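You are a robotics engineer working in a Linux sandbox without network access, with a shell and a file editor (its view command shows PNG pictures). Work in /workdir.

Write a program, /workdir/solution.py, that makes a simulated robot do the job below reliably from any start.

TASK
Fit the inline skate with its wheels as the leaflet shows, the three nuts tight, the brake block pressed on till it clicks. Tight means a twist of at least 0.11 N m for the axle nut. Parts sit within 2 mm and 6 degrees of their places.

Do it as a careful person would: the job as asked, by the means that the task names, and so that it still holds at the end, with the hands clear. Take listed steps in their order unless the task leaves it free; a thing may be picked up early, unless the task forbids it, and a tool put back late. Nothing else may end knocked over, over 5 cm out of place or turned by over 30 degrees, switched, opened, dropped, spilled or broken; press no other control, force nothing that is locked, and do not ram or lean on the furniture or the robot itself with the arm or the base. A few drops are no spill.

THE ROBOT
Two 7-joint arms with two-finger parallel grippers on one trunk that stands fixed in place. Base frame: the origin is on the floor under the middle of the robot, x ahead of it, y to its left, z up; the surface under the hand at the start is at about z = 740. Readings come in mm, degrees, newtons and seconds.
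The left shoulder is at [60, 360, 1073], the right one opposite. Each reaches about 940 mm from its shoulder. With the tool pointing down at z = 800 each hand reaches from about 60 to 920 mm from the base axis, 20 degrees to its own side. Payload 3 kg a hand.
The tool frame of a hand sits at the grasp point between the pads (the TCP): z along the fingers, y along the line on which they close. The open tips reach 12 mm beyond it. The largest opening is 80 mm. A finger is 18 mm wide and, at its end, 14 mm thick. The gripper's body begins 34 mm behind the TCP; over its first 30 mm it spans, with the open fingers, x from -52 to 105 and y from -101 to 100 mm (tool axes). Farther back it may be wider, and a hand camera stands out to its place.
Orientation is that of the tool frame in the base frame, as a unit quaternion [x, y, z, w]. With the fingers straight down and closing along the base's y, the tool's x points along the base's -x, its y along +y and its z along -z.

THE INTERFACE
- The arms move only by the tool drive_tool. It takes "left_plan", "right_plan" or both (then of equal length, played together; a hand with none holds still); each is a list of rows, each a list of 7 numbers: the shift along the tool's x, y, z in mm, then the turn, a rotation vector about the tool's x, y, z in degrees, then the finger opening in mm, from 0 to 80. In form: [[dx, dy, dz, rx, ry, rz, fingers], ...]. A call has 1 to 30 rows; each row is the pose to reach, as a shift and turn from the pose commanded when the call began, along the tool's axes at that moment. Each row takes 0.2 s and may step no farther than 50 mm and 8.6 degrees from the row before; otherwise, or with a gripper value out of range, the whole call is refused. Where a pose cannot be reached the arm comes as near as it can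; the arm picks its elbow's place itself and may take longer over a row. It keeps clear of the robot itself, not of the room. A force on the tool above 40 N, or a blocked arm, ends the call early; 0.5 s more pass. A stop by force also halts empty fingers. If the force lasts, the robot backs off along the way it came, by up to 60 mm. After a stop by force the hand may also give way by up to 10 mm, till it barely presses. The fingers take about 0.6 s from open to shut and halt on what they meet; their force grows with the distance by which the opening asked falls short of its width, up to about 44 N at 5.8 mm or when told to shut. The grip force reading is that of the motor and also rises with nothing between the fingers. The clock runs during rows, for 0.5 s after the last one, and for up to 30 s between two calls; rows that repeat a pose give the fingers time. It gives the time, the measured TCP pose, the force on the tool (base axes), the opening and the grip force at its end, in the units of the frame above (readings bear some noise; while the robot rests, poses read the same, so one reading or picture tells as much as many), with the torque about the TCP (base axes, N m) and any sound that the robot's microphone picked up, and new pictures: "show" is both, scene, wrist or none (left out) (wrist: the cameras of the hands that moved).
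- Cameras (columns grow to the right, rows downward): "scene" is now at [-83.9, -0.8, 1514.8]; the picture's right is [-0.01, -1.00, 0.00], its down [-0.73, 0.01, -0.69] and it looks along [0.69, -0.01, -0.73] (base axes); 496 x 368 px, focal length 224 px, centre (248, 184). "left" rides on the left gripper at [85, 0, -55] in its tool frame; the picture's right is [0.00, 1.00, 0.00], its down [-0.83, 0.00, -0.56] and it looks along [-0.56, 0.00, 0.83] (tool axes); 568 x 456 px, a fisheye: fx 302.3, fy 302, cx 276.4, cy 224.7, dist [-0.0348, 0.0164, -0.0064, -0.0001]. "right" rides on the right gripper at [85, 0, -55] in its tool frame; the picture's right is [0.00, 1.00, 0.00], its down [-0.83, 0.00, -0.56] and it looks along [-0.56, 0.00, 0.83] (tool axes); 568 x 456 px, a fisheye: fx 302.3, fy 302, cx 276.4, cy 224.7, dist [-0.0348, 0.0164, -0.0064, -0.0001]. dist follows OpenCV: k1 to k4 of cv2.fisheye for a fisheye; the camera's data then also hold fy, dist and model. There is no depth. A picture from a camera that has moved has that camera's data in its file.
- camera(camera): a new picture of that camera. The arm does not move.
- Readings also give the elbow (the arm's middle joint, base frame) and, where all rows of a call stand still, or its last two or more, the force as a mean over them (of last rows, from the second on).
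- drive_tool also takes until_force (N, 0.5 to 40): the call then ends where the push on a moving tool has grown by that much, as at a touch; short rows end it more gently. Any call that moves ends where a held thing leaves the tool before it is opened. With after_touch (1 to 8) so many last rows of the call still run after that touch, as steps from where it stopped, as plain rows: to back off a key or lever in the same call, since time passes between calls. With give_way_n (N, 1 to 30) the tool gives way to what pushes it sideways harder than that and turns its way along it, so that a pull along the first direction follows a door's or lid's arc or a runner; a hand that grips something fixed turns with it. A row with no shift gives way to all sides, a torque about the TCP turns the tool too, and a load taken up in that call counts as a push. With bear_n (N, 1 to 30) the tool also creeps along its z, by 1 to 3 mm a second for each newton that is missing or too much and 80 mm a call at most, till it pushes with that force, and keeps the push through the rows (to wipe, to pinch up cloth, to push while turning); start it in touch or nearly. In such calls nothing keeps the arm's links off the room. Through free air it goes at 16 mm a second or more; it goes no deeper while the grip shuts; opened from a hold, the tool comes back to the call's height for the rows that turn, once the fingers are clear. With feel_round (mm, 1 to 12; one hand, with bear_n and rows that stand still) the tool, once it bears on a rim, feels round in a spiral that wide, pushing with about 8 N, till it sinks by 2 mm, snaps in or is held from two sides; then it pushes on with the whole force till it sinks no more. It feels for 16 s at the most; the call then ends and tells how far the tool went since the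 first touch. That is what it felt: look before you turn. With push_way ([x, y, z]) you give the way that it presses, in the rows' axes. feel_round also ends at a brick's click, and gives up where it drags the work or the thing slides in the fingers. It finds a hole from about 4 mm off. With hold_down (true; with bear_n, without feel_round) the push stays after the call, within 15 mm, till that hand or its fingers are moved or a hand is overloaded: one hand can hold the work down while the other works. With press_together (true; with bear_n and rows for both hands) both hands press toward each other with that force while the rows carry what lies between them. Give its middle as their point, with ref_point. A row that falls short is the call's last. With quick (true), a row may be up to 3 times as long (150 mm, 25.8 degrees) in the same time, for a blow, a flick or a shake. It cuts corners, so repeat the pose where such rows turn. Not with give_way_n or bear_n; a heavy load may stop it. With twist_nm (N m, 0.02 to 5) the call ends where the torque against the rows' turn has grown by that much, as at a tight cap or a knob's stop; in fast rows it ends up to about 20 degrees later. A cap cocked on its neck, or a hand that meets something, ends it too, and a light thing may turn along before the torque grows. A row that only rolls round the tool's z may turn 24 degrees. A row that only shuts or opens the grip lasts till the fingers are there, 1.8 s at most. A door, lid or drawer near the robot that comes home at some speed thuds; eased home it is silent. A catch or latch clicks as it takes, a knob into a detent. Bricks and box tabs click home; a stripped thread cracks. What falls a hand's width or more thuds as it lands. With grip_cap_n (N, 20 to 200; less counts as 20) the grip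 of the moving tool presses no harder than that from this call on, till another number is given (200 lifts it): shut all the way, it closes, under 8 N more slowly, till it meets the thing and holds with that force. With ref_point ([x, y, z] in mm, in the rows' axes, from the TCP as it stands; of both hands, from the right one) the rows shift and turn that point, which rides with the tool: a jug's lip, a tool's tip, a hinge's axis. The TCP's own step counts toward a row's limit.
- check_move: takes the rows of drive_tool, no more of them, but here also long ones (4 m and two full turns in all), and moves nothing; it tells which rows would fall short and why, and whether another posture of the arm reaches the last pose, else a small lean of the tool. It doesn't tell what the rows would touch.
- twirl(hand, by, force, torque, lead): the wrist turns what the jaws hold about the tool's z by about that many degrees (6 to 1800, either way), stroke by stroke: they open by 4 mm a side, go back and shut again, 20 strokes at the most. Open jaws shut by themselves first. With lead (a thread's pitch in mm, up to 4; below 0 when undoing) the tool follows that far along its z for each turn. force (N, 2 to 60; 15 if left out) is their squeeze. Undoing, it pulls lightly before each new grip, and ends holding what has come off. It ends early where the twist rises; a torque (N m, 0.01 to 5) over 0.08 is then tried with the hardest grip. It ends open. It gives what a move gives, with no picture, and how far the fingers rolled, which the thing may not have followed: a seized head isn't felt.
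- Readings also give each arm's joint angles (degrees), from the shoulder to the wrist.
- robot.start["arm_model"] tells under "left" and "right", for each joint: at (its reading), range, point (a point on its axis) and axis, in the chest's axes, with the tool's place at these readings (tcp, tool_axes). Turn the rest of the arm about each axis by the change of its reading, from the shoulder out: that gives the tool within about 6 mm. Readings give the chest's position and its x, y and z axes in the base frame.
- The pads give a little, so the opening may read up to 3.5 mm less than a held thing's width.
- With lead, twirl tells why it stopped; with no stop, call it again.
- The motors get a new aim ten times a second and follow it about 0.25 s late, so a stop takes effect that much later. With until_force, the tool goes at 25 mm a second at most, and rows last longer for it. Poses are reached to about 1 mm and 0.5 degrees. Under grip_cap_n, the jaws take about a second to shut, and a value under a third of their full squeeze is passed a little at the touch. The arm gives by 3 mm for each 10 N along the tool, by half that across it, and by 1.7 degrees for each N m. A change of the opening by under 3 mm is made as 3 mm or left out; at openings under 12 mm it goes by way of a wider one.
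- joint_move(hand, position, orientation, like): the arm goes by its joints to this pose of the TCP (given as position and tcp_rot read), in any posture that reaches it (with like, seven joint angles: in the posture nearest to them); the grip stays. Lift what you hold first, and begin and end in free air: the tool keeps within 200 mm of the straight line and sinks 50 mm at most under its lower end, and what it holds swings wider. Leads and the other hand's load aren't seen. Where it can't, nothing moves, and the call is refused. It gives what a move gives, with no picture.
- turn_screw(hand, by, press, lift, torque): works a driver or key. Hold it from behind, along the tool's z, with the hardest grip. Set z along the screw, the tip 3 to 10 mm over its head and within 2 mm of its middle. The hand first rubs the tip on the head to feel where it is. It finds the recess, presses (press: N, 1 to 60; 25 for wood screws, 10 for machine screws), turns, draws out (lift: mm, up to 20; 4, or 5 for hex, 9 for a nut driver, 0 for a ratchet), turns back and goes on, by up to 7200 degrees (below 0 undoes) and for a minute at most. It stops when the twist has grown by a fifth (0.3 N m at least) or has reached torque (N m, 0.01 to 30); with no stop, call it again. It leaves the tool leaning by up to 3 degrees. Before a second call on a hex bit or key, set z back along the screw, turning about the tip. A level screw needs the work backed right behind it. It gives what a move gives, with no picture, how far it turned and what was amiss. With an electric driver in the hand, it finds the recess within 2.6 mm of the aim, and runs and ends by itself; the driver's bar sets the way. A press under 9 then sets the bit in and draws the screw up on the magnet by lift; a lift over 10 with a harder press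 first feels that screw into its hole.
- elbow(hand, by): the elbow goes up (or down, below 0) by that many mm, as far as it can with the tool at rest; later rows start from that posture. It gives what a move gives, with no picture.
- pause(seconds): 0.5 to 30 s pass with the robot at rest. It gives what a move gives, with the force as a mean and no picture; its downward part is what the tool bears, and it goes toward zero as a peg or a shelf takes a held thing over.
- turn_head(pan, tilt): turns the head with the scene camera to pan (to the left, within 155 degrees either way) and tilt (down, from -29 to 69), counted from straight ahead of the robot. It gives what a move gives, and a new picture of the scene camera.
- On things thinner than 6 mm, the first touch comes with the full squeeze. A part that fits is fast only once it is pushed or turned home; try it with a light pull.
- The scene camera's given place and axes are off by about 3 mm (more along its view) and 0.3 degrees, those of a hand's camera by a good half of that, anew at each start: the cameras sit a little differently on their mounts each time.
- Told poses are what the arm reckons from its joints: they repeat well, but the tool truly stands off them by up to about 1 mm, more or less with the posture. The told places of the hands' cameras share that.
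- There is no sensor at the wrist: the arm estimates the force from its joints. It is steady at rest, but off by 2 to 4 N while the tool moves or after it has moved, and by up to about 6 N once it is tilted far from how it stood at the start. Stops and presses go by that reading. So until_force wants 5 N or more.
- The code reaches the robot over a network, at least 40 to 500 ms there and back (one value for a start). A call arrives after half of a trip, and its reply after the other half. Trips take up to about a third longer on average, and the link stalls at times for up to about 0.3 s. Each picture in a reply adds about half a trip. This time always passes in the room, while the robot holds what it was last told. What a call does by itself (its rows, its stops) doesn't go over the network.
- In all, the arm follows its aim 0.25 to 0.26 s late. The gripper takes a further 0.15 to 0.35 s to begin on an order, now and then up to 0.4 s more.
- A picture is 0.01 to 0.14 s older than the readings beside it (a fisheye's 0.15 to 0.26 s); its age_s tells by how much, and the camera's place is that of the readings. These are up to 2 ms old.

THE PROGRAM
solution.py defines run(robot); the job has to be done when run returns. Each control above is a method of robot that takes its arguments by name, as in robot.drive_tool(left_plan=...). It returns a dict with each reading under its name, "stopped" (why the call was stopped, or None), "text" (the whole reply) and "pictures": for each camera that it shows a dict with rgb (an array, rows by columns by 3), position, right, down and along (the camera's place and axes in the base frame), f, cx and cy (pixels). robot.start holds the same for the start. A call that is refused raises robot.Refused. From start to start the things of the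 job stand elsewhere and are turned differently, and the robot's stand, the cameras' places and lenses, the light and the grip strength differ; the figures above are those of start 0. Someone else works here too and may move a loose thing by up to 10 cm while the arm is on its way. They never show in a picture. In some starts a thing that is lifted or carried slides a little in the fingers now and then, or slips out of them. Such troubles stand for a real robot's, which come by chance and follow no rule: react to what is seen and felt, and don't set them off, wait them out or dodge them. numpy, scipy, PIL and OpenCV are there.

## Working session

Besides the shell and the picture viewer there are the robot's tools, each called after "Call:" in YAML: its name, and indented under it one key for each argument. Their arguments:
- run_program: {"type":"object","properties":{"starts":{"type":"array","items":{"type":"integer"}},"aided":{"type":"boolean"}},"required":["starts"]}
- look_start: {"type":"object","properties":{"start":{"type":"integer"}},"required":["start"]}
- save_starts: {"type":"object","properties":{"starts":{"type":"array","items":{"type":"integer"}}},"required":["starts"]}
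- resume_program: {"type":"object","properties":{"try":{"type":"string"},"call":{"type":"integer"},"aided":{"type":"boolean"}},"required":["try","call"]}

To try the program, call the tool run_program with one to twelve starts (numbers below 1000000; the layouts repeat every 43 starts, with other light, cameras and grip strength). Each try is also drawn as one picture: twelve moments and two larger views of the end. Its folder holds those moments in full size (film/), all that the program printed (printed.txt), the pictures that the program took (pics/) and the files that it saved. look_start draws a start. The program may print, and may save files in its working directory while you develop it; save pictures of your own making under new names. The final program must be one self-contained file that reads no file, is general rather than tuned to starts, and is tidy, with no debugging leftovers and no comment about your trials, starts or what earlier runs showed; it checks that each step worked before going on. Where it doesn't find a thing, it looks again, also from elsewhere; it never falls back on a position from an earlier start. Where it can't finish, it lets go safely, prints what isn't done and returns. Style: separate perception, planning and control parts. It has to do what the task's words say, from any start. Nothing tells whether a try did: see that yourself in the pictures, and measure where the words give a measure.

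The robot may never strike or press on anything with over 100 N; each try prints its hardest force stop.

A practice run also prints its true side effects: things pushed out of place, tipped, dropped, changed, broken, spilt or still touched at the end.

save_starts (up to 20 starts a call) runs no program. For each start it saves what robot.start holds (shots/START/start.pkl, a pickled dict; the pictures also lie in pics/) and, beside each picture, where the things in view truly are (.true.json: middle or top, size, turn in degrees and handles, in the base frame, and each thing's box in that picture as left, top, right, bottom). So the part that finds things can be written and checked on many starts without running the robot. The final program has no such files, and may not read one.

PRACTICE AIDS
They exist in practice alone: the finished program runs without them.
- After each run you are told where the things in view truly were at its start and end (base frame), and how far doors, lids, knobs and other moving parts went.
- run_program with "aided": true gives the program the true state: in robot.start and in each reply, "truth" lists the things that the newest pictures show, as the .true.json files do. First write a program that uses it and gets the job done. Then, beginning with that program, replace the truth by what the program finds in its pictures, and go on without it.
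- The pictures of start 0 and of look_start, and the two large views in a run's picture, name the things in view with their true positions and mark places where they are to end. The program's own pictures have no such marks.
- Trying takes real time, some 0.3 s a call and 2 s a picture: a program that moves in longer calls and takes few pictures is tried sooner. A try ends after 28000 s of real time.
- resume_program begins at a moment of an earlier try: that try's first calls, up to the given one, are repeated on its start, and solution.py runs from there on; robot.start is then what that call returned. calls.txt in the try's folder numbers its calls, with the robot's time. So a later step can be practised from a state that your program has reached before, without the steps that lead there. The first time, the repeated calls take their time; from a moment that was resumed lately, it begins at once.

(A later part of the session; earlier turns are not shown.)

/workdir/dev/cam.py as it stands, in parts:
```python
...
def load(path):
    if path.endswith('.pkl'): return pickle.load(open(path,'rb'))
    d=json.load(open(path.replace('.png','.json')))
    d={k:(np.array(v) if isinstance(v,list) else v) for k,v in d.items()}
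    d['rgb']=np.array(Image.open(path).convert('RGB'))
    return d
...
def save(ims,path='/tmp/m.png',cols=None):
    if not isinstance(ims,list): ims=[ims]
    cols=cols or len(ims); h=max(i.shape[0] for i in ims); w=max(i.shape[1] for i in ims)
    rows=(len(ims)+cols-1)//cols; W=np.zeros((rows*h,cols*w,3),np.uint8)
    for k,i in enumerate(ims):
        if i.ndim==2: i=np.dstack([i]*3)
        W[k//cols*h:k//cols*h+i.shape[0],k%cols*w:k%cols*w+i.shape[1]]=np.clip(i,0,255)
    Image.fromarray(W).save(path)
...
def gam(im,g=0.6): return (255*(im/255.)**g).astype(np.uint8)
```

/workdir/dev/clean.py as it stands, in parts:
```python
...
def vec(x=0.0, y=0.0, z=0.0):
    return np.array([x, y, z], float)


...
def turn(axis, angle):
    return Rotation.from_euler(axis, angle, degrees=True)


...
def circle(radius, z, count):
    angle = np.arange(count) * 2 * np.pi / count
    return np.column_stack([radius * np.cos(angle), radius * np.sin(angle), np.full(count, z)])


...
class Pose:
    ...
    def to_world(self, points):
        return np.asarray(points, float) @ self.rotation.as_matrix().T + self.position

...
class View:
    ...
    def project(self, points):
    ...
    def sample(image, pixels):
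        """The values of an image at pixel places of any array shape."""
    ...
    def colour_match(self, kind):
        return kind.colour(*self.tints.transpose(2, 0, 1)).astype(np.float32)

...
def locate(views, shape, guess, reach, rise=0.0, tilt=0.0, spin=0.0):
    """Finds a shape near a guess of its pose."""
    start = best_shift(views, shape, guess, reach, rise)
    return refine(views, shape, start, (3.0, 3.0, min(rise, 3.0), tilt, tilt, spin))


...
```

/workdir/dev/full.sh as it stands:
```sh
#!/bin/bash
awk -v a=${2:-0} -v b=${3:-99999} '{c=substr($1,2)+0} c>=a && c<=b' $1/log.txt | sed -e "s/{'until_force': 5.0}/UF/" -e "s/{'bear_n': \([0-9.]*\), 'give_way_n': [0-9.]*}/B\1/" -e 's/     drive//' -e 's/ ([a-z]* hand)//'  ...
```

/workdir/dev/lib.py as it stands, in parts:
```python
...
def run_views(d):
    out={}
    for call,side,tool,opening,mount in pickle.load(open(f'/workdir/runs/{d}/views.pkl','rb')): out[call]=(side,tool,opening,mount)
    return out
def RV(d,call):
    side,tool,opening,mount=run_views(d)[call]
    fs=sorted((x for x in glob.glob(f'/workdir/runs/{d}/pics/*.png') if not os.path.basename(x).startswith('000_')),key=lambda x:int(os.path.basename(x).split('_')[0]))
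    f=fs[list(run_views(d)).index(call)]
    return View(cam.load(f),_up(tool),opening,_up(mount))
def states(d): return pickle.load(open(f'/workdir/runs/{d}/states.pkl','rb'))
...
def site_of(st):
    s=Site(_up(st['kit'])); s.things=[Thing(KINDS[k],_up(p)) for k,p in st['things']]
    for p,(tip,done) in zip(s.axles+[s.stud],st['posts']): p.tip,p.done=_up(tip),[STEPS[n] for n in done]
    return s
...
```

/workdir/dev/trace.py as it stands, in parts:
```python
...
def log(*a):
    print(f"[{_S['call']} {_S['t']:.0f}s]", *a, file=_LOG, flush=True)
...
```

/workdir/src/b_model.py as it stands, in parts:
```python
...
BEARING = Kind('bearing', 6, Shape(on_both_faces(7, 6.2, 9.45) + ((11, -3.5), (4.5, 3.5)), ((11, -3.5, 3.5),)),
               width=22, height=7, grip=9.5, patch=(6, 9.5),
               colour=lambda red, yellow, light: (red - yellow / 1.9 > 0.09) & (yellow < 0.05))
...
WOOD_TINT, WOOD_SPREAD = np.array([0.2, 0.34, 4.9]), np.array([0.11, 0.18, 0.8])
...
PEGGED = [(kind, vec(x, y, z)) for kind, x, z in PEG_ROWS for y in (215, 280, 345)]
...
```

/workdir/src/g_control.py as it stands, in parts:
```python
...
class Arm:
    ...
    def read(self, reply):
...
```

View /tmp/m.png

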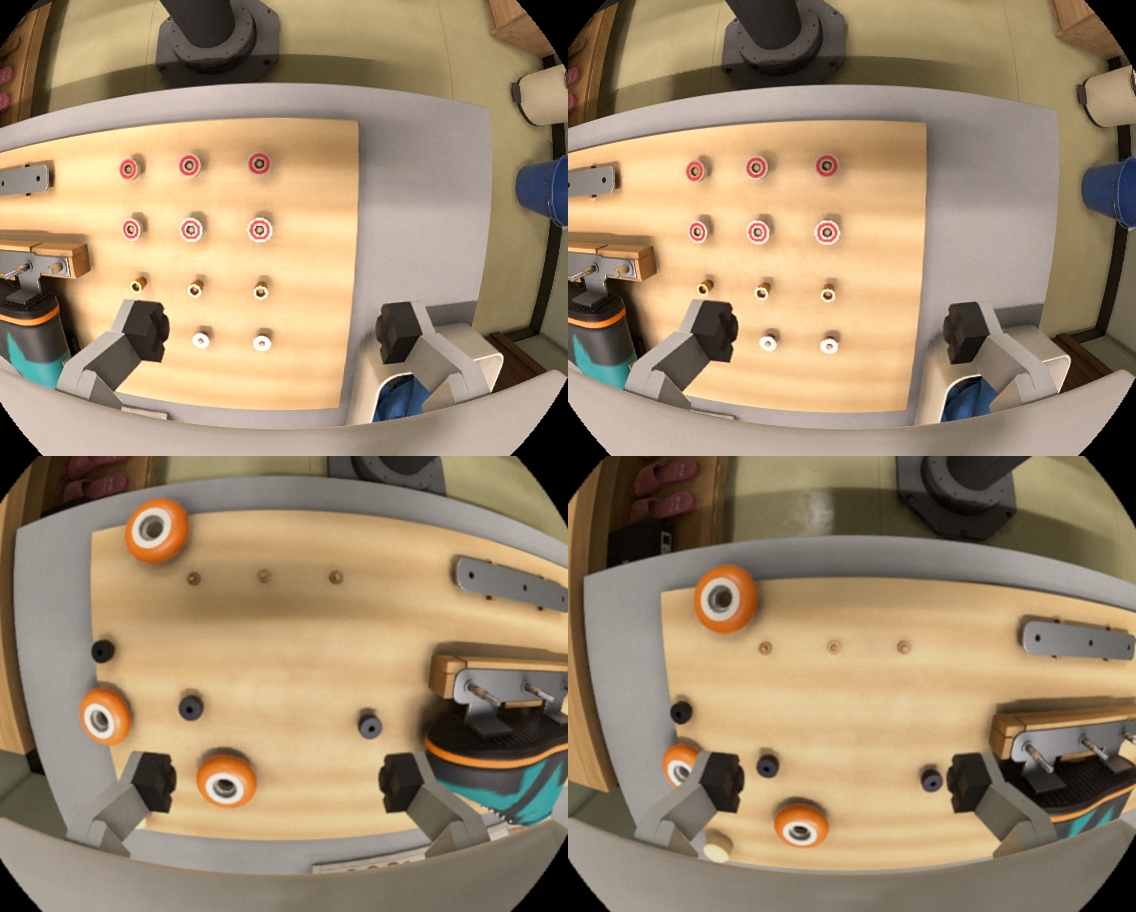

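```bash
cd /workdir; cat > /tmp/a.py <<'E'
exec(open('/workdir/dev/lib.py').read())
v=RV('027_start143',3)
kit=Pose(vec(495,-140,752))
for k,p in PEGGED:
    w=kit.to_world(p); pts=w+circle(7.8 if k is BEARING else 5,k.height/2,12)
    px=v.project(pts); t=v.sample(v.tints,px)
    print(k.name,v.sample(v.rgb,px).mean(0).round(),t.mean(0),'match',v.sample(v.colour_match(BEARING),px).mean().round(2),'sup own %.2f as bearing %.2f'%(locate([v],k.shape,Pose(w),3).support,locate([v],BEARING.shape,Pose(w),3).support))
print(v.rgb[250,300])
smooth=cv2.GaussianBlur(v.rgb,(0,0),0.7); r,g,b=np.log(smooth+6).transpose(2,0,1); t=np.dstack([r-g,g-b,g])
exposed=(smooth[...,0]<247)|(smooth[...,1]<175); wood=exposed&(v.open_sight>0)&(np.abs(t-WOOD_TINT)<WOOD_SPREAD).all(2)
print(wood.sum(),np.median(t[wood],0))
m=v.colour_match(BEARING)
cam.save([cv2.resize(x[100:380,60:400],None,fx=1.6,fy=1.6,interpolation=0) for x in (v.picture['rgb'],np.dstack([m*255,wood*255,~exposed*255]).astype(np.uint8))],cols=2)
E
python3 /tmp/a.py
```

```text
bearing [230.  91.  78.] [ 0.66 -0.2  -0.36] match 1.0 sup own 0.53 as bearing 0.53
bearing [211.  82.  71.] [ 0.67 -0.22 -0.45] match 1.0 sup own 0.67 as bearing 0.67
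bearing [181.  66.  56.] [ 0.74 -0.19 -0.68] match 1.0 sup own 0.66 as bearing 0.66
bearing [222. 107.  96.] [ 0.46 -0.25 -0.18] match 1.0 sup own 0.64 as bearing 0.64
bearing [224. 117. 107.] [ 0.4  -0.26 -0.11] match 1.0 sup own 0.80 as bearing 0.80
bearing [231. 119. 110.] [ 0.44 -0.25 -0.14] match 0.97 sup own 0.85 as bearing 0.85
spacer [232. 214. 163.] [-0.02 -0.03  0.22] match 0.0 sup own 0.61 as bearing 0.38
spacer [237. 225. 195.] [-0.04 -0.12  0.21] match 0.1 sup own 0.54 as bearing 0.35
spacer [234. 218. 180.] [-0.02 -0.08  0.18] match 0.03 sup own 0.65 as bearing 0.38
washer [55. 46. 39.] [ 0.04 -0.2  -1.1 ] match 1.0 sup own 0.00 as bearing 0.00
washer [252. 249. 243.] [-0.02 -0.06  0.08] match 0.0 sup own 0.85 as bearing 0.30
washer [253. 249. 242.] [-0.02 -0.07  0.11] match 0.03 sup own 0.88 as bearing 0.30
[255. 215. 156.]
66747 [0.13 0.33 5.05]
```

View /tmp/m.png

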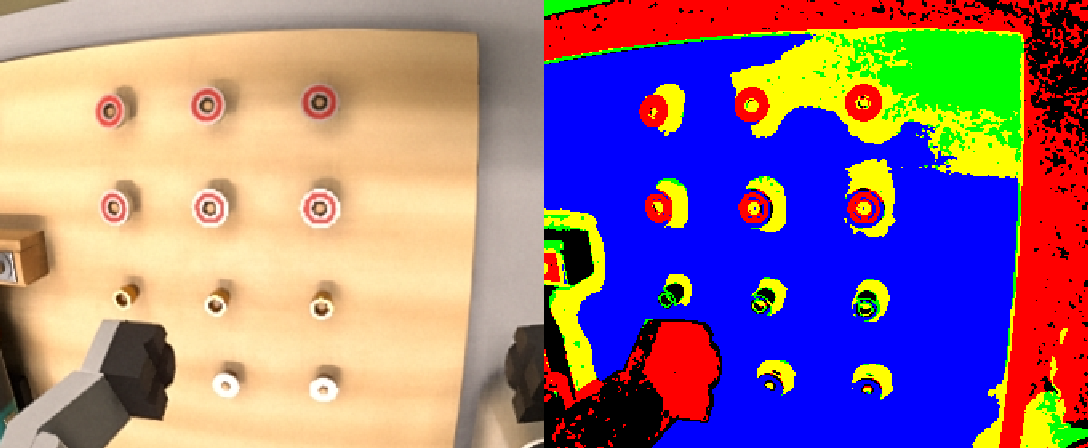

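```bash
cd /workdir; grep -n "PRINT Trying" runs/027_start130/log.txt; W=150 dev/full.sh runs/027_start130 412 475 | grep -v -E "^\[[0-9]+ [0-9]+s\] r " | head -50; grep -i -E "washer" runs/027_start130/printed.txt | head -3 | cut -c1-200
```

```text
481:[430 687s] PRINT Trying again, as the washer slipped out of the left hand
[412 656s] l 3  [596.9  -0.3 839.8] h-0.2 t0.4 w 11.7 F [0. 0. 1.] e18  
[413 661s] l 23 {'until_force': 30.0} [597.2  -0.6 833.1] h-0.2 t0.2 w 11.7 F [-0.  0.  2.] e18 row 20: TOUCH 
[413 661s] proud washer 0.4 
[414 662s] l 2  [597.2  -0.6 836.9] h-0.2 t0.2 w 11.7 F [ 0.  1. -0.] e18  
[414 662s] ===== washer toe axle real 23 min
[415 664s] l 2  [596.8   0.1 873.6] h-0.1 t0.3 w 11.7 F [-1. -0.  2.] e16  
[416 668s] l 13  [673.1 416.5 856.8] h29.7 t0.0 w 31.7 F [0. 0. 1.] e23  
[417 669s]     elbow l 0 {'by': 300} [673.1 416.3 856.9] h29.7 t0.2 w 31.7 F [-0. -0.  0.] e10  
[419 671s] l 2  [673.3 416.4 874.3] h29.8 t0.1 w 31.7 F [-1. -1.  0.] e9  
[420 672s] l 6  [675.5 354.6 801.9] h30.3 t0.2 w 31.7 F [-1. -0. -0.] e10  
[421 672s] recognise washer views 2 [179.8 345.5  13.1] tilt 0.0 sup 0.81 n 65 err axle washer [0.4 0.  0.5] tilt 0 
[422 675s] l 3  [675.4 355.3 786.2] h30.3 t0.2 w 31.7 F [-0.  0.  1.] e10  
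[423 676s] l 2  [675.5 355.3 786.3] h30.3 t0.2 w 31.7 F [-1.  0.  1.] e10  
[424 677s] l 3  [675.  354.6 786.2] h29.7 t0.3 w 31.7 F [0. 0. 0.] e10  
[425 678s] l 3  [675.5 355.3 787.1] h29.7 t0.2 w 31.7 F [-1.  0.  1.] e10  
[426 680s] l 4 UF [675.3 354.8 775.2] h29.8 t0.2 w 31.7 F [0. 1. 2.] e10  
[427 681s] l 2  [675.3 354.7 775.2] h29.8 t0.2 w 15.6 F [0. 1. 2.] e10  
[428 683s] l 5  [675.3 354.7 815.2] h29.7 t0.3 w 15.6 F [0. 0. 1.] e9  
[429 683s]   locate reach 2.5 [180.2 345.3  53.1] tilt 0.1 sup 0.85 n 28 err axle washer [ 0.8 -0.1  0.5] tilt 0 moved [ 0.2  0.  -0. ]
[429 683s] check_load views 1 load [-0.44 -0.07  9.73] tilt 0.1 yaw -0.4 w 15.6 err axle washer [ 0.8 -0.1  0.5] tilt 0 
[429 683s] pick washer left ok=True h30 t0 open 32 exact True rel 0 cost 1.0 
[430 687s] l 13  [618.1 -41.7 880.3] h-0.0 t0.3 w 0.0 F [0. 0. 1.] e2 row 12: the held thing left the tool; the commanded pose is now the measured one
[430 687s] PRINT Trying again, as the washer slipped out of the left hand
[431 688s] l 3  [616.1 -42.7 879.4] h0.0 t0.2 w 40.0 F [-0.  0.  1.] e2  
[433 690s] l 4  [ 615.9 -118.3  879.5] h0.0 t0.2 w 40.0 F [-1.  2.  1.] e1  
[435 692s] l 4  [645.7 -80.2 884.4] h0.0 t0.2 w 40.0 F [-0.  0.  1.] e2  
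[436 692s]   locate reach 1.5 [101.6 -90.5  79.4] tilt 0.1 sup 0.23 n 109  moved [-0.3 -0.2  4.3]
[436 692s] find_on_post None 
[437 696s] l 16  [429.1 479.8 999.5] h0.0 t0.2 w 80.0 F [ 0.  1. -0.] e11  
[443 703s] recognise washer views 3 [233.5 140.8  -1.3] tilt 34.6 sup 0.00 n 0  (1.6s cpu)
[443 703s] recognise washer views 3 [110.9 155.7  10. ] tilt 88.2 sup 0.39 n 65  (1.6s cpu)
[443 703s] recognise washer views 3 [ 224.4 -113.2   -8.1] tilt 0.0 sup 0.00 n 0  
[443 703s] detect washer wanted 1: [([110.9, 155.7, 9.0], 88)] (3.8s cpu)
[445 714s] l 12  [667.  160.3 837.3] h-45.0 t0.1 w 32.2 F [0. 1. 2.] e6  
[447 716s] l 2  [666.6 161.  862.6] h-45.0 t0.1 w 32.2 F [0. 0. 0.] e6  
[448 718s] l 6  [675.2 225.2 802.5] h-45.0 t0.1 w 32.2 F [-1.  0.  0.] e6  
[449 718s] recognise washer views 2 [180.8 215.2  12.7] tilt 0.0 sup 0.87 n 70 err axle washer [ 0.9 -0.2  0.1] tilt 0 
[450 720s] l 3  [675.2 224.9 786.7] h-45.0 t0.1 w 32.2 F [0. 1. 2.] e6  
[451 721s] l 2  [675.2 224.9 786.7] h-45.0 t0.1 w 32.2 F [0. 0. 1.] e6  
[452 723s] l 3  [676.1 224.9 786.4] h-45.4 t0.1 w 32.2 F [-0.  1.  0.] e6  
[453 724s] l 4 UF [676.1 224.7 775.2] h-45.4 t0.1 w 32.2 F [-1.  0.  1.] e6  
[454 726s] l 2  [676.2 224.5 774.1] h-45.4 t0.1 w 16.8 F [-1.  0.  2.] e6  
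[455 727s] l 5  [675.7 225.  814.4] h-45.4 t0.1 w 16.8 F [-0.  0.  1.] e6  
[456 727s]   locate reach 2.5 [180.3 215.8  53.2] tilt 0.0 sup 0.82 n 32 err axle washer [0.4 0.3 0.6] tilt 0 moved [ 0.1 -0.1 -0. ]
[456 727s] check_load views 1 load [0.46 0.01 8.83] tilt 0.0 yaw -0.2 w 16.8 err axle washer [0.4 0.3 0.6] tilt 0 
[456 727s] pick washer left ok=True h-45 t0 open 32 exact True rel 0 cost 1.5 
[457 731s] l 11  [615.7 -42.8 879.4] h-0.1 t0.2 w 16.8 F [-1.  1.  0.] e10  
[459 733s] l 4  [ 615.6 -118.6  879. ] h-0.1 t0.2 w 16.8 F [-0. -0. -0.] e11  
[460 733s] measure_post toe axle views 2 reach 4 sup 0.61 tip [102.6 -89.9  81. ] 
[461 734s] l 3  [596.8 -79.9 846.5] h-0.2 t0.2 w 16.8 F [-2.  0.  0.] e10  
Trying again, as the washer slipped out of the left hand
Stopped, as no washer is to be found within reach.
Not done: washer on the heel axle, nut on the middle axle, nut on the toe axle, nut on the heel axle, brake block on the brake stud.
```

```bash
cd /workdir; grep "=====" runs/027_start132/log.txt | tail -2; a=$(grep "===== brake" runs/027_start132/log.txt | sed 's/^\[\([0-9]*\).*/\1/'); W=140 dev/full.sh runs/027_start132 $a $((a+48)) | grep -v -E " r 3  \[| r 2  \["; for s in 139 182 131 133 134 137; do grep -E "brake stud views|try_on brake|proud brake" runs/027_start$s/log.txt | cut -d']' -f2- | tr '\n' ';' | cut -c1-250; echo; done
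```

```text
[617 1149s] ===== nut heel axle real 46 min
[663 1288s] ===== brake block brake stud real 54 min
[663 1288s] ===== brake block brake stud real 54 min
[665 1294s] r 16  [ 698.7 -532.4  832.7] h-15.2 t25.1 w 47.6 F [ 0. -1.  2.] e0  
[667 1296s] r 4  [ 667.6 -477.2  813.9] h-15.2 t25.1 w 47.6 F [ 0. -1.  2.] e3  
[668 1296s] recognise brake block views 2 [  74.4 -435.1   11.8] tilt 179.5 sup 0.65 n 165 err brake block [-0.5 -1.  -0.6] tilt 0 (2.1s cpu
[669 1304s] r 18  [ 667.7 -476.9  800. ] h104.9 t24.8 w 47.6 F [ 0. -1. -0.] e50  
[672 1309s] r 8 UF [ 667.6 -477.2  768.1] h105.0 t24.8 w 47.6 F [ 1. -2.  1.] e50  
[674 1313s] r 5  [ 668.  -477.   808.1] h104.8 t24.9 w 30.3 F [ 0. -1.  0.] e49  
[675 1313s]   locate reach 2.5 [  72.9 -436.3   51.1] tilt 179.3 sup 0.41 n 56 err brake block [-2.  -2.2 -1.3] tilt 0 moved [-1.4 -1.6 -0. 
[675 1313s] check_load views 1 load [1.08 1.73 5.46] tilt 179.3 yaw 0.2 w 30.3 err brake block [-2.  -2.2 -1.3] tilt 0 
[675 1313s] pick brake block right ok=True h105 t25 open 48 exact False rel -50 cost 78.8 
[675 1313s] plan_set_down [  80.1 -389.1   21.8] h30 t50 
[676 1318s] r 21  [ 673.  -428.2  782.5] h29.9 t50.0 w 29.9 F [ 1. -1. -1.] e15  
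[677 1320s] r 8 UF [ 672.7 -428.4  775.6] h29.9 t50.0 w 29.6 F [-0. -1.  1.] e15 row 6: TOUCH 
[680 1326s] r 13  [ 691. -370.  836.] h22.9 t25.0 w 47.6 F [2. 0. 0.] e23  
[681 1328s]     elbow r 0 {'by': 300} [ 691.2 -369.6  836. ] h22.9 t25.0 w 47.6 F [ 1. -0.  1.] e12  
[683 1330s] r 4  [ 667.2 -429.7  816.6] h23.0 t25.0 w 47.6 F [ 0. -0.  2.] e16  
[684 1330s] recognise brake block views 2 [  80.7 -393.3   17. ] tilt 92.5 sup 0.78 n 133 err brake block [-1.2 -1.2 -0.4] tilt 88 (1.9s cpu
[688 1338s] r 9 UF [ 672.4 -434.3  772.8] h29.5 t25.0 w 47.6 F [-0.  1.  1.] e20  
[690 1342s] r 5  [ 672.2 -434.4  813.3] h29.5 t25.0 w 29.9 F [0. 0. 1.] e19  
[691 1342s]   locate reach 2.5 [  82.1 -392.6   57.4] tilt 92.5 sup 0.50 n 33 err brake block [ 0.3 -0.5  0. ] tilt 88 moved [1.5 1.  0. ]
[691 1342s] check_load views 1 load [-1.48  0.18  5.38] tilt 92.5 yaw 36.5 w 29.9 err brake block [ 0.3 -0.5  0. ] tilt 88 
[691 1342s] pick brake block right ok=True h30 t25 open 48 exact False rel -50 cost 35.1 
[691 1342s] plan_set_down [  77.8 -388.6   21.6] h30 t50 
[692 1345s] r 12  [ 670.4 -429.   781.2] h30.0 t49.8 w 29.9 F [ 2. -1. -1.] e2  
[693 1347s] r 8 UF [ 670.7 -428.8  773.3] h30.0 t49.8 w 29.9 F [ 2. -1.  1.] e2 row 6: TOUCH 
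[696 1354s] r 12  [ 713.1 -385.7  831.6] h-0.5 t0.2 w 47.9 F [ 0. -0. -0.] e3  
[698 1356s] r 4  [ 667.8 -430.9  812.5] h-0.3 t0.2 w 47.9 F [ 1. -1.  0.] e2  
[699 1356s] recognise brake block views 2 [  78.9 -388.4   14.6] tilt 0.0 sup 0.81 n 112 err brake block [ 0.  -1.3  2.2] tilt 180 (1.1s cpu
[703 1363s] r 5 UF [ 671.9 -428.3  778.8] h0.2 t0.2 w 47.9 F [ 1. -1.  2.] e2  
[705 1366s] r 5  [ 672.3 -428.3  818.8] h0.2 t0.2 w 29.6 F [-0.  0. -1.] e2  
[706 1366s]   locate reach 2.5 [  80.8 -388.2   53.4] tilt 0.0 sup 0.51 n 44 err brake block [ 2.  -0.1  1. ] tilt 180 moved [1.1 0.2 0. ]
[706 1366s] check_load views 1 load [-1.64  0.17 13.77] tilt 0.0 yaw -150.3 w 29.6 err brake block [ 2.  -0.1  1. ] tilt 180 
[706 1366s] pick brake block right ok=True h-0 t0 open 48 exact True rel 0 cost 0.1 
[707 1371s] r 15  [701.6  49.8 871.8] h-0.2 t0.2 w 29.6 F [-0.  0. -0.] e8  
[709 1373s] r 5  [701.9 118.7 851.5] h-0.2 t0.2 w 29.6 F [ 0. -0.  1.] e9  
[710 1373s] measure_post brake stud views 2 reach 4 sup 0.68 tip [100.1 126.7  56.4] 
 measure_post brake stud views 2 reach 4 sup 0.58 tip [ 97.5 127.8  55. ] ; try_on brake block ok=True height -3.0 (seat -3.5) ; proud brake block -0.4 ;

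 measure_post brake stud views 2 reach 4 sup 0.63 tip [ 98.1 127.9  56.7] ; try_on brake block ok=True height -3.6 (seat -3.5) ; proud brake block -1.0 ;

 measure_post brake stud views 2 reach 4 sup 0.58 tip [ 96.7 127.   56.3] ; try_on brake block ok=True height -3.2 (seat -3.5) ; proud brake block -1.3 ;

 measure_post brake stud views 2 reach 4 sup 0.56 tip [ 98.1 126.4  56. ] ; try_on brake block ok=True height -3.8 (seat -3.5) ; proud brake block -1.3 ;

 measure_post brake stud views 2 reach 4 sup 0.64 tip [ 95.7 128.2  56.6] ; try_on brake block ok=True height -3.6 (seat -3.5) ; proud brake block -1.9 ;

 measure_post brake stud views 2 reach 4 sup 0.59 tip [ 96.8 127.4  56.1] ; try_on brake block ok=True height -4.1 (seat -3.5) ; proud brake block -1.7 ;
```

```bash
cd /workdir; cat > /tmp/a.py <<'E'
exec(open('/workdir/dev/lib.py').read())
ims=[]
d='027_start130'
print([c for c in run_views(d) if c>425])
for c in (432,434,436,439,441,443):
    v=RV(d,c); ims.append(cam.gam(v.picture['rgb'],0.7))
cam.save(ims,cols=3)
E
python3 /tmp/a.py; grep -n -i "washer" runs/027_start130/calls.txt | head -3; sed -n '430,432p' runs/027_start130/calls.txt | cut -c1-300
```

```text
[429, 432, 434, 436, 439, 441, 443, 446, 449, 456, 458, 460]
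430 686.8 s drive_tool
431 688.0 s drive_tool
432 688.2 s camera
```

View /tmp/m.png

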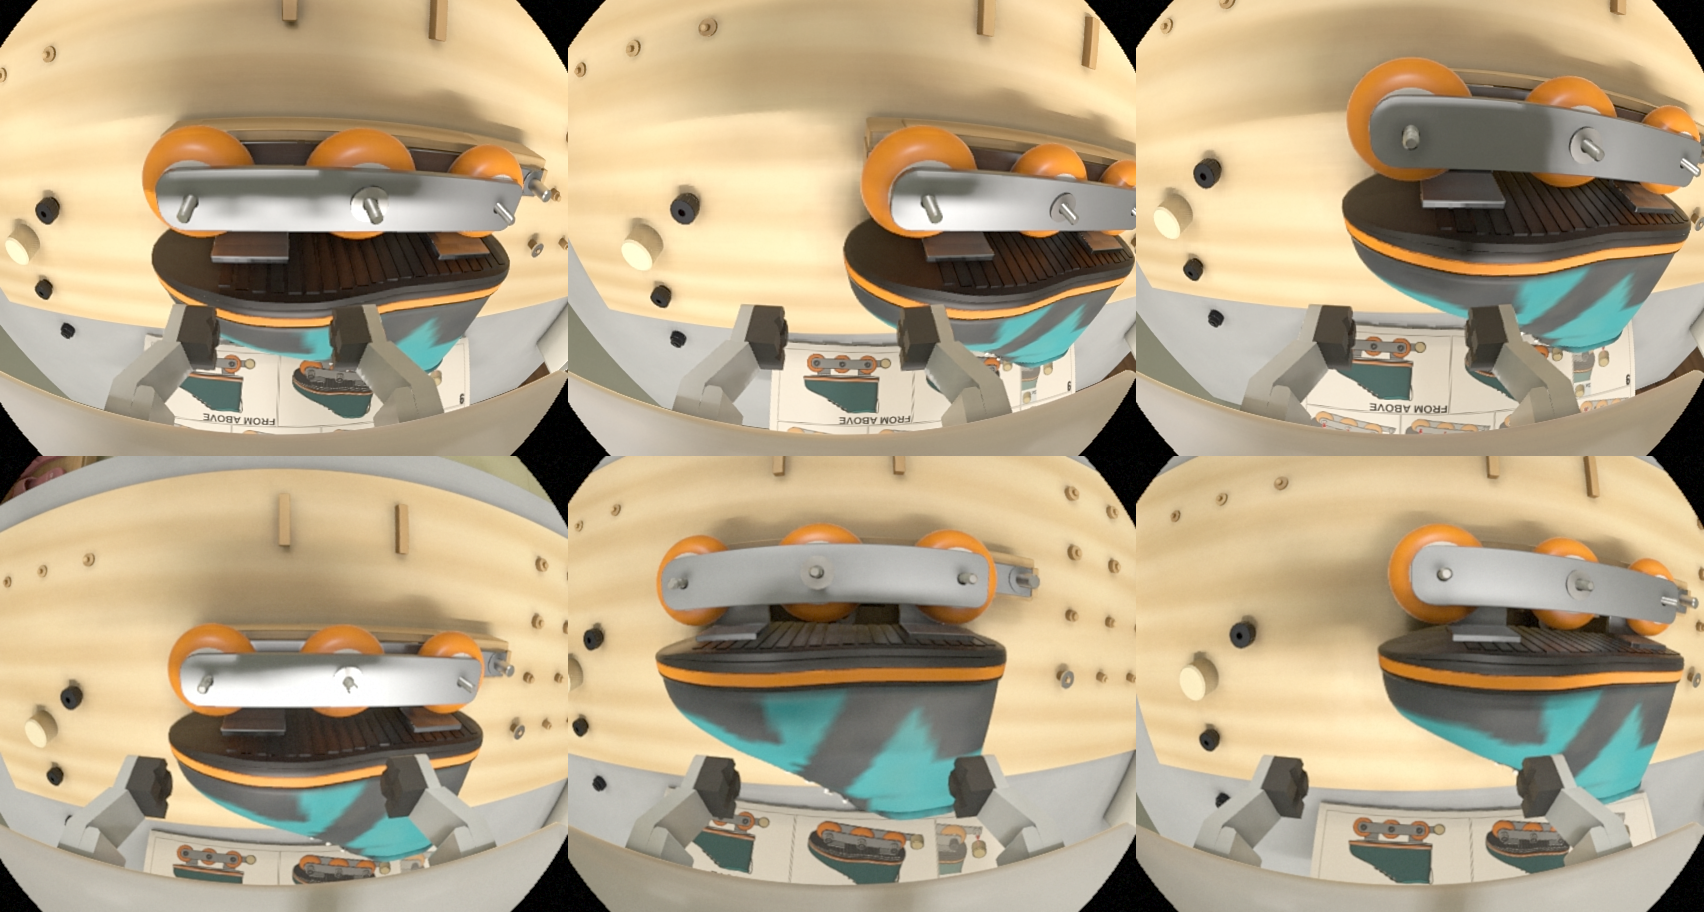

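```bash
cd /workdir; for f in runs/*/log.txt; do grep -q "slipped out" $f && { echo "-- $f"; grep -B2 -A14 "PRINT.*slipped out" $f | grep -E "left the tool|PRINT|detect|find_on|pick " | sed -e 's/     drive//' -e 's/; the commanded.*//' -e 's/the held thing left the tool/LEFT/' | cut -c1-120 | head -8; }; done; cat > /tmp/a.py <<'E'
exec(open('/workdir/dev/lib.py').read())
ims=[]
d='027_start132'
for c,p in ((666,(74.4,-434,12.5)),(668,(74.4,-434,12.5)),(675,None),(697,(79,-387,12.5)),(699,(79,-387,12.5)),(706,None)):
    v=RV(d,c); k=site_of(states(d)[0]).kit
    w=k.to_world(vec(*p)) if p else v.tool.to_world(vec(0,0,10))
    u=v.project(w); o=(u-75).astype(int)
    ims.append(cv2.resize(v.picture['rgb'][max(o[1],0):max(o[1],0)+150,o[0]:o[0]+150],None,fx=2.4,fy=2.4,interpolation=cv2.INTER_CUBIC))
cam.save(ims,cols=3)
E
python3 /tmp/a.py
```

```text
-- runs/024_start44/log.txt
[211 335s] pick wheel right ok=True h-0 t0 open 74 exact True rel 0 cost 0.1 
[212 338s] r 8  [ 531.9 -116.5  861. ] h-0.2 t0.3 w 7.7 F [-4. -1. -0.] row 4 (right hand): LEFT
[212 338s] PRINT Trying again, as the wheel slipped out of the right hand
[219 344s] find_on_post None 
[225 350s] detect wheel wanted 1: [([-5.5, -172.8, 11.5], 0)] 
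-- runs/025_start100/log.txt
[179 329s] pick spacer left ok=True h-45 t0 open 27 exact True rel 0 cost 1.5 
[180 331s] l 9  [615.7  -2.6 865.5] h-12.6 t0.3 w 0.0 F [-0.  2. -1.] row 6 (left hand): LEFT
[180 331s] PRINT Trying again, as the spacer slipped out of the left hand
[186 337s] find_on_post None 
[192 344s] detect spacer wanted 1: [([120.0, 165.4, 5.0], 0)] (1.9s cpu)
-- runs/025_start89/log.txt
[536 867s] pick washer left ok=True h45 t0 open 32 exact True rel 0 cost 1.7 
[537 869s] l 9  [742.6 115.5 865.5] h20.1 t0.0 w 0.0 F [0. 1. 3.] row 5 (left hand): LEFT
[537 869s] PRINT Trying again, as the washer slipped out of the left hand
[544 876s] find_on_post None 
[550 881s] detect washer wanted 1: [([162.0, 180.1, 1.0], 0)] 
-- runs/025_start90/log.txt
[91 140s] l 5  [494.2 239.4 814.1] h-0.2 t0.3 w 0.0 F [ 0. -0. -2.] row 5 (left hand): LEFT
[91 140s] PRINT Trying again, as the bearing slipped out of the left hand
[98 146s] detect bearing wanted 1: [([-0.3, 279.5, 11.0], 0)] (1.0s cpu)
[523 778s] pick bearing left ok=True h-0 t0 open 36 exact True rel 0 cost 0.1 
[524 780s] l 11  [564.4 184.  844.2] h-0.3 t0.3 w 0.0 F [1. 1. 0.] row 3 (left hand): LEFT
[524 780s] PRINT Trying again, as the bearing slipped out of the left hand
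[531 786s] find_on_post None 
[537 792s] detect bearing wanted 1: [([60.1, 279.7, 10.9], 0)] (1.0s cpu)
-- runs/025_start96/log.txt
[174 321s] pick spacer right ok=True h-0 t0 open 27 exact True rel 0 cost 0.2 
[175 323s] r 9  [664.9 -44.2 854.7] h-0.0 t0.3 w 0.0 F [-1. -1.  2.] row 5 (right hand): LEFT
[175 323s] PRINT Trying again, as the spacer slipped out of the right hand
[182 331s] find_on_post None 
[188 339s] detect spacer wanted 1: [([43.8, 93.4, 5.0], 0)] (3.1s cpu)
[249 448s] pick wheel right ok=True h-0 t0 open 74 exact True rel 0 cost 0.1 
[250 450s] r 10  [ 695.9 -368.7  852.9] h-0.3 t0.4 w 0.0 F [-2. -1.  2.] row 3 (right hand): LEFT
[250 450s] PRINT Trying again, as the wheel slipped out of the right hand
-- runs/027_start130/log.txt
[429 683s] pick washer left ok=True h30 t0 open 32 exact True rel 0 cost 1.0 
[430 687s] l 13  [618.1 -41.7 880.3] h-0.0 t0.3 w 0.0 F [0. 0. 1.] e2 row 12 (left hand): LEFT
[430 687s] PRINT Trying again, as the washer slipped out of the left hand
[436 692s] find_on_post None 
[443 703s] detect washer wanted 1: [([110.9, 155.7, 9.0], 88)] (3.8s cpu)
-- runs/027_start133/log.txt
[361 583s] pick bearing left ok=True h0 t0 open 36 exact True rel 0 cost 0.1 
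[362 585s] l 6  [595.3 105.8 854.7] h0.1 t0.0 w 0.0 F [1. 1. 1.] e11 row 3 (left hand): LEFT
[362 585s] PRINT Trying again, as the bearing slipped out of the left hand
[369 591s] find_on_post None 
[375 597s] detect bearing wanted 1: [([76.4, 187.3, 3.5], 0)] 
-- runs/027_start134/log.txt
[408 775s] pick washer left ok=True h0 t0 open 32 exact True rel 0 cost 0.2 
[409 778s] l 10  [755.5 202.7 869. ] h0.2 t0.1 w 0.0 F [1. 0. 0.] e16 row 5 (left hand): LEFT
[409 778s] PRINT Trying again, as the washer slipped out of the left hand
[416 787s] find_on_post None 
[422 795s] detect washer wanted 1: [([176.6, 262.1, 1.0], 0)] 
```

View /tmp/m.png

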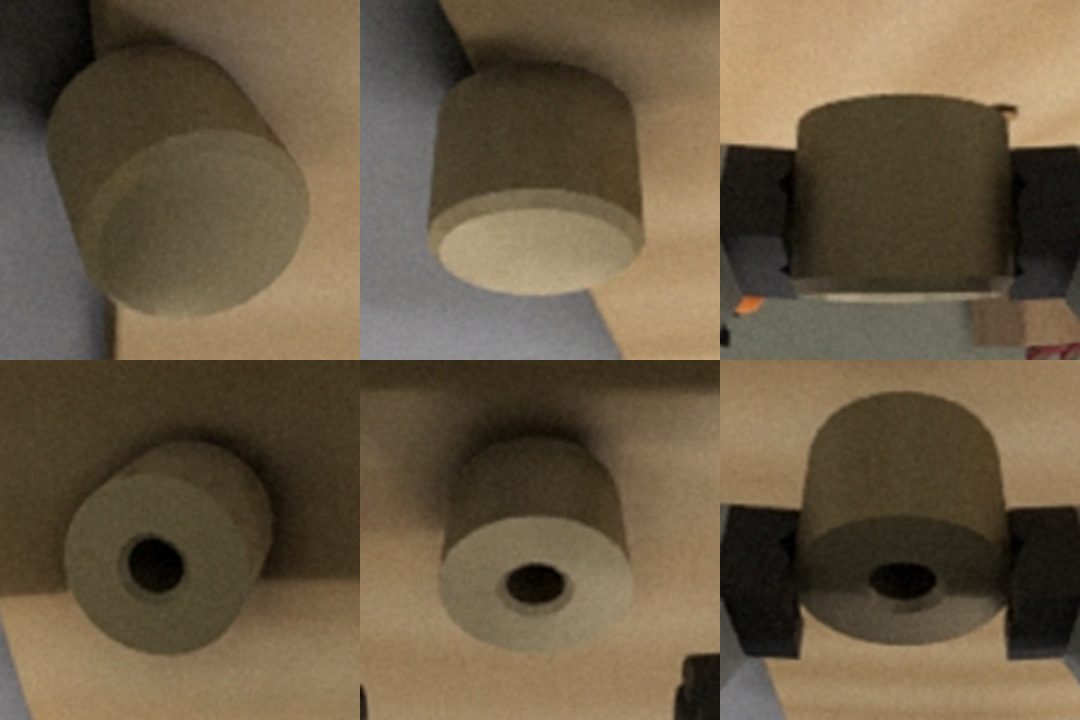

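```bash
cd /workdir; cat > /tmp/a.py <<'E'
exec(open('/workdir/dev/lib.py').read())
ims=[]
for k in (9,19):
    p=pickle.load(open(f'/workdir/shots/{k}/start.pkl','rb'))['pictures']['scene']
    print({a:b for a,b in p.items() if a!='rgb'})
    ims.append(cv2.resize(p['rgb'][80:230,170:330],None,fx=4,fy=4,interpolation=cv2.INTER_CUBIC))
cam.save(ims,cols=2)
E
python3 /tmp/a.py
```

```text
{'position': array([ -83.9,    3.3, 1515. ]), 'right': array([ 0.04, -1.  ,  0.  ]), 'down': array([-0.72, -0.03, -0.69]), 'along': array([ 0.69,  0.03, -0.72]), 'f': 204.0, 'cx': 248.0, 'cy': 184.0, 'age_s': 0.04}
{'position': array([ -86.4,  -14.9, 1513.2]), 'right': array([-0.19, -0.98,  0.  ]), 'down': array([-0.73,  0.14, -0.67]), 'along': array([ 0.66, -0.13, -0.74]), 'f': 221.5, 'cx': 248.0, 'cy': 184.0, 'age_s': 0.075}
```

View /tmp/m.png

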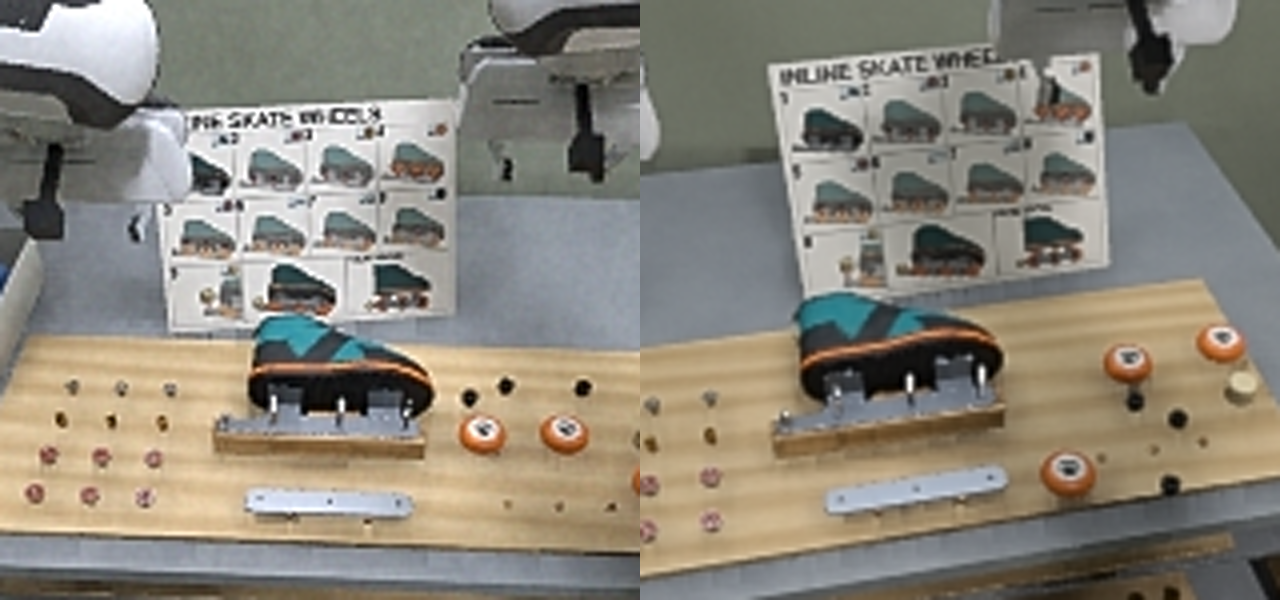

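```bash
cd /workdir; cat > /tmp/a.py <<'E'
exec(open('/workdir/dev/lib.py').read())
from scipy.optimize import least_squares
def ld(k):
    p=pickle.load(open(f'/workdir/shots/{k}/start.pkl','rb'))['pictures']['scene']; return {a:(np.array(b) if isinstance(b,list) else b) for a,b in p.items()}
obs={19:[((768-640,63),(1,1)),((1100-640,52),(-1,1)),((1110-640,265),(-1,0)),((805-640,305),(1,0))],9:[((168,333),(1,0)),((456,313),(-1,0)),((457,97),(-1,1))]}
def res(x):
    W,L,a=x[:3]; r=[]
    for i,(k,o) in enumerate(obs.items()):
        pose=Pose(vec(x[3+3*i],x[4+3*i],740),turn('z',x[5+3*i])*turn('y',a))
        for uv,(s,t) in o: r+=list(cam.project(ld(k),pose.to_world(vec(0,s*W/2,t*L)))-(np.array(uv)/4+[170-.375,80-.375]))
    return r
r=least_squares(res,[440,300,18,850,-200,0,850,50,0]); print(r.x,np.abs(r.fun).max())
E
python3 /tmp/a.py
```

```text
[ 426.09  294.51   31.63  838.7  -200.01   -1.27  850.1    39.33    8.53] 2.524828544360588
```

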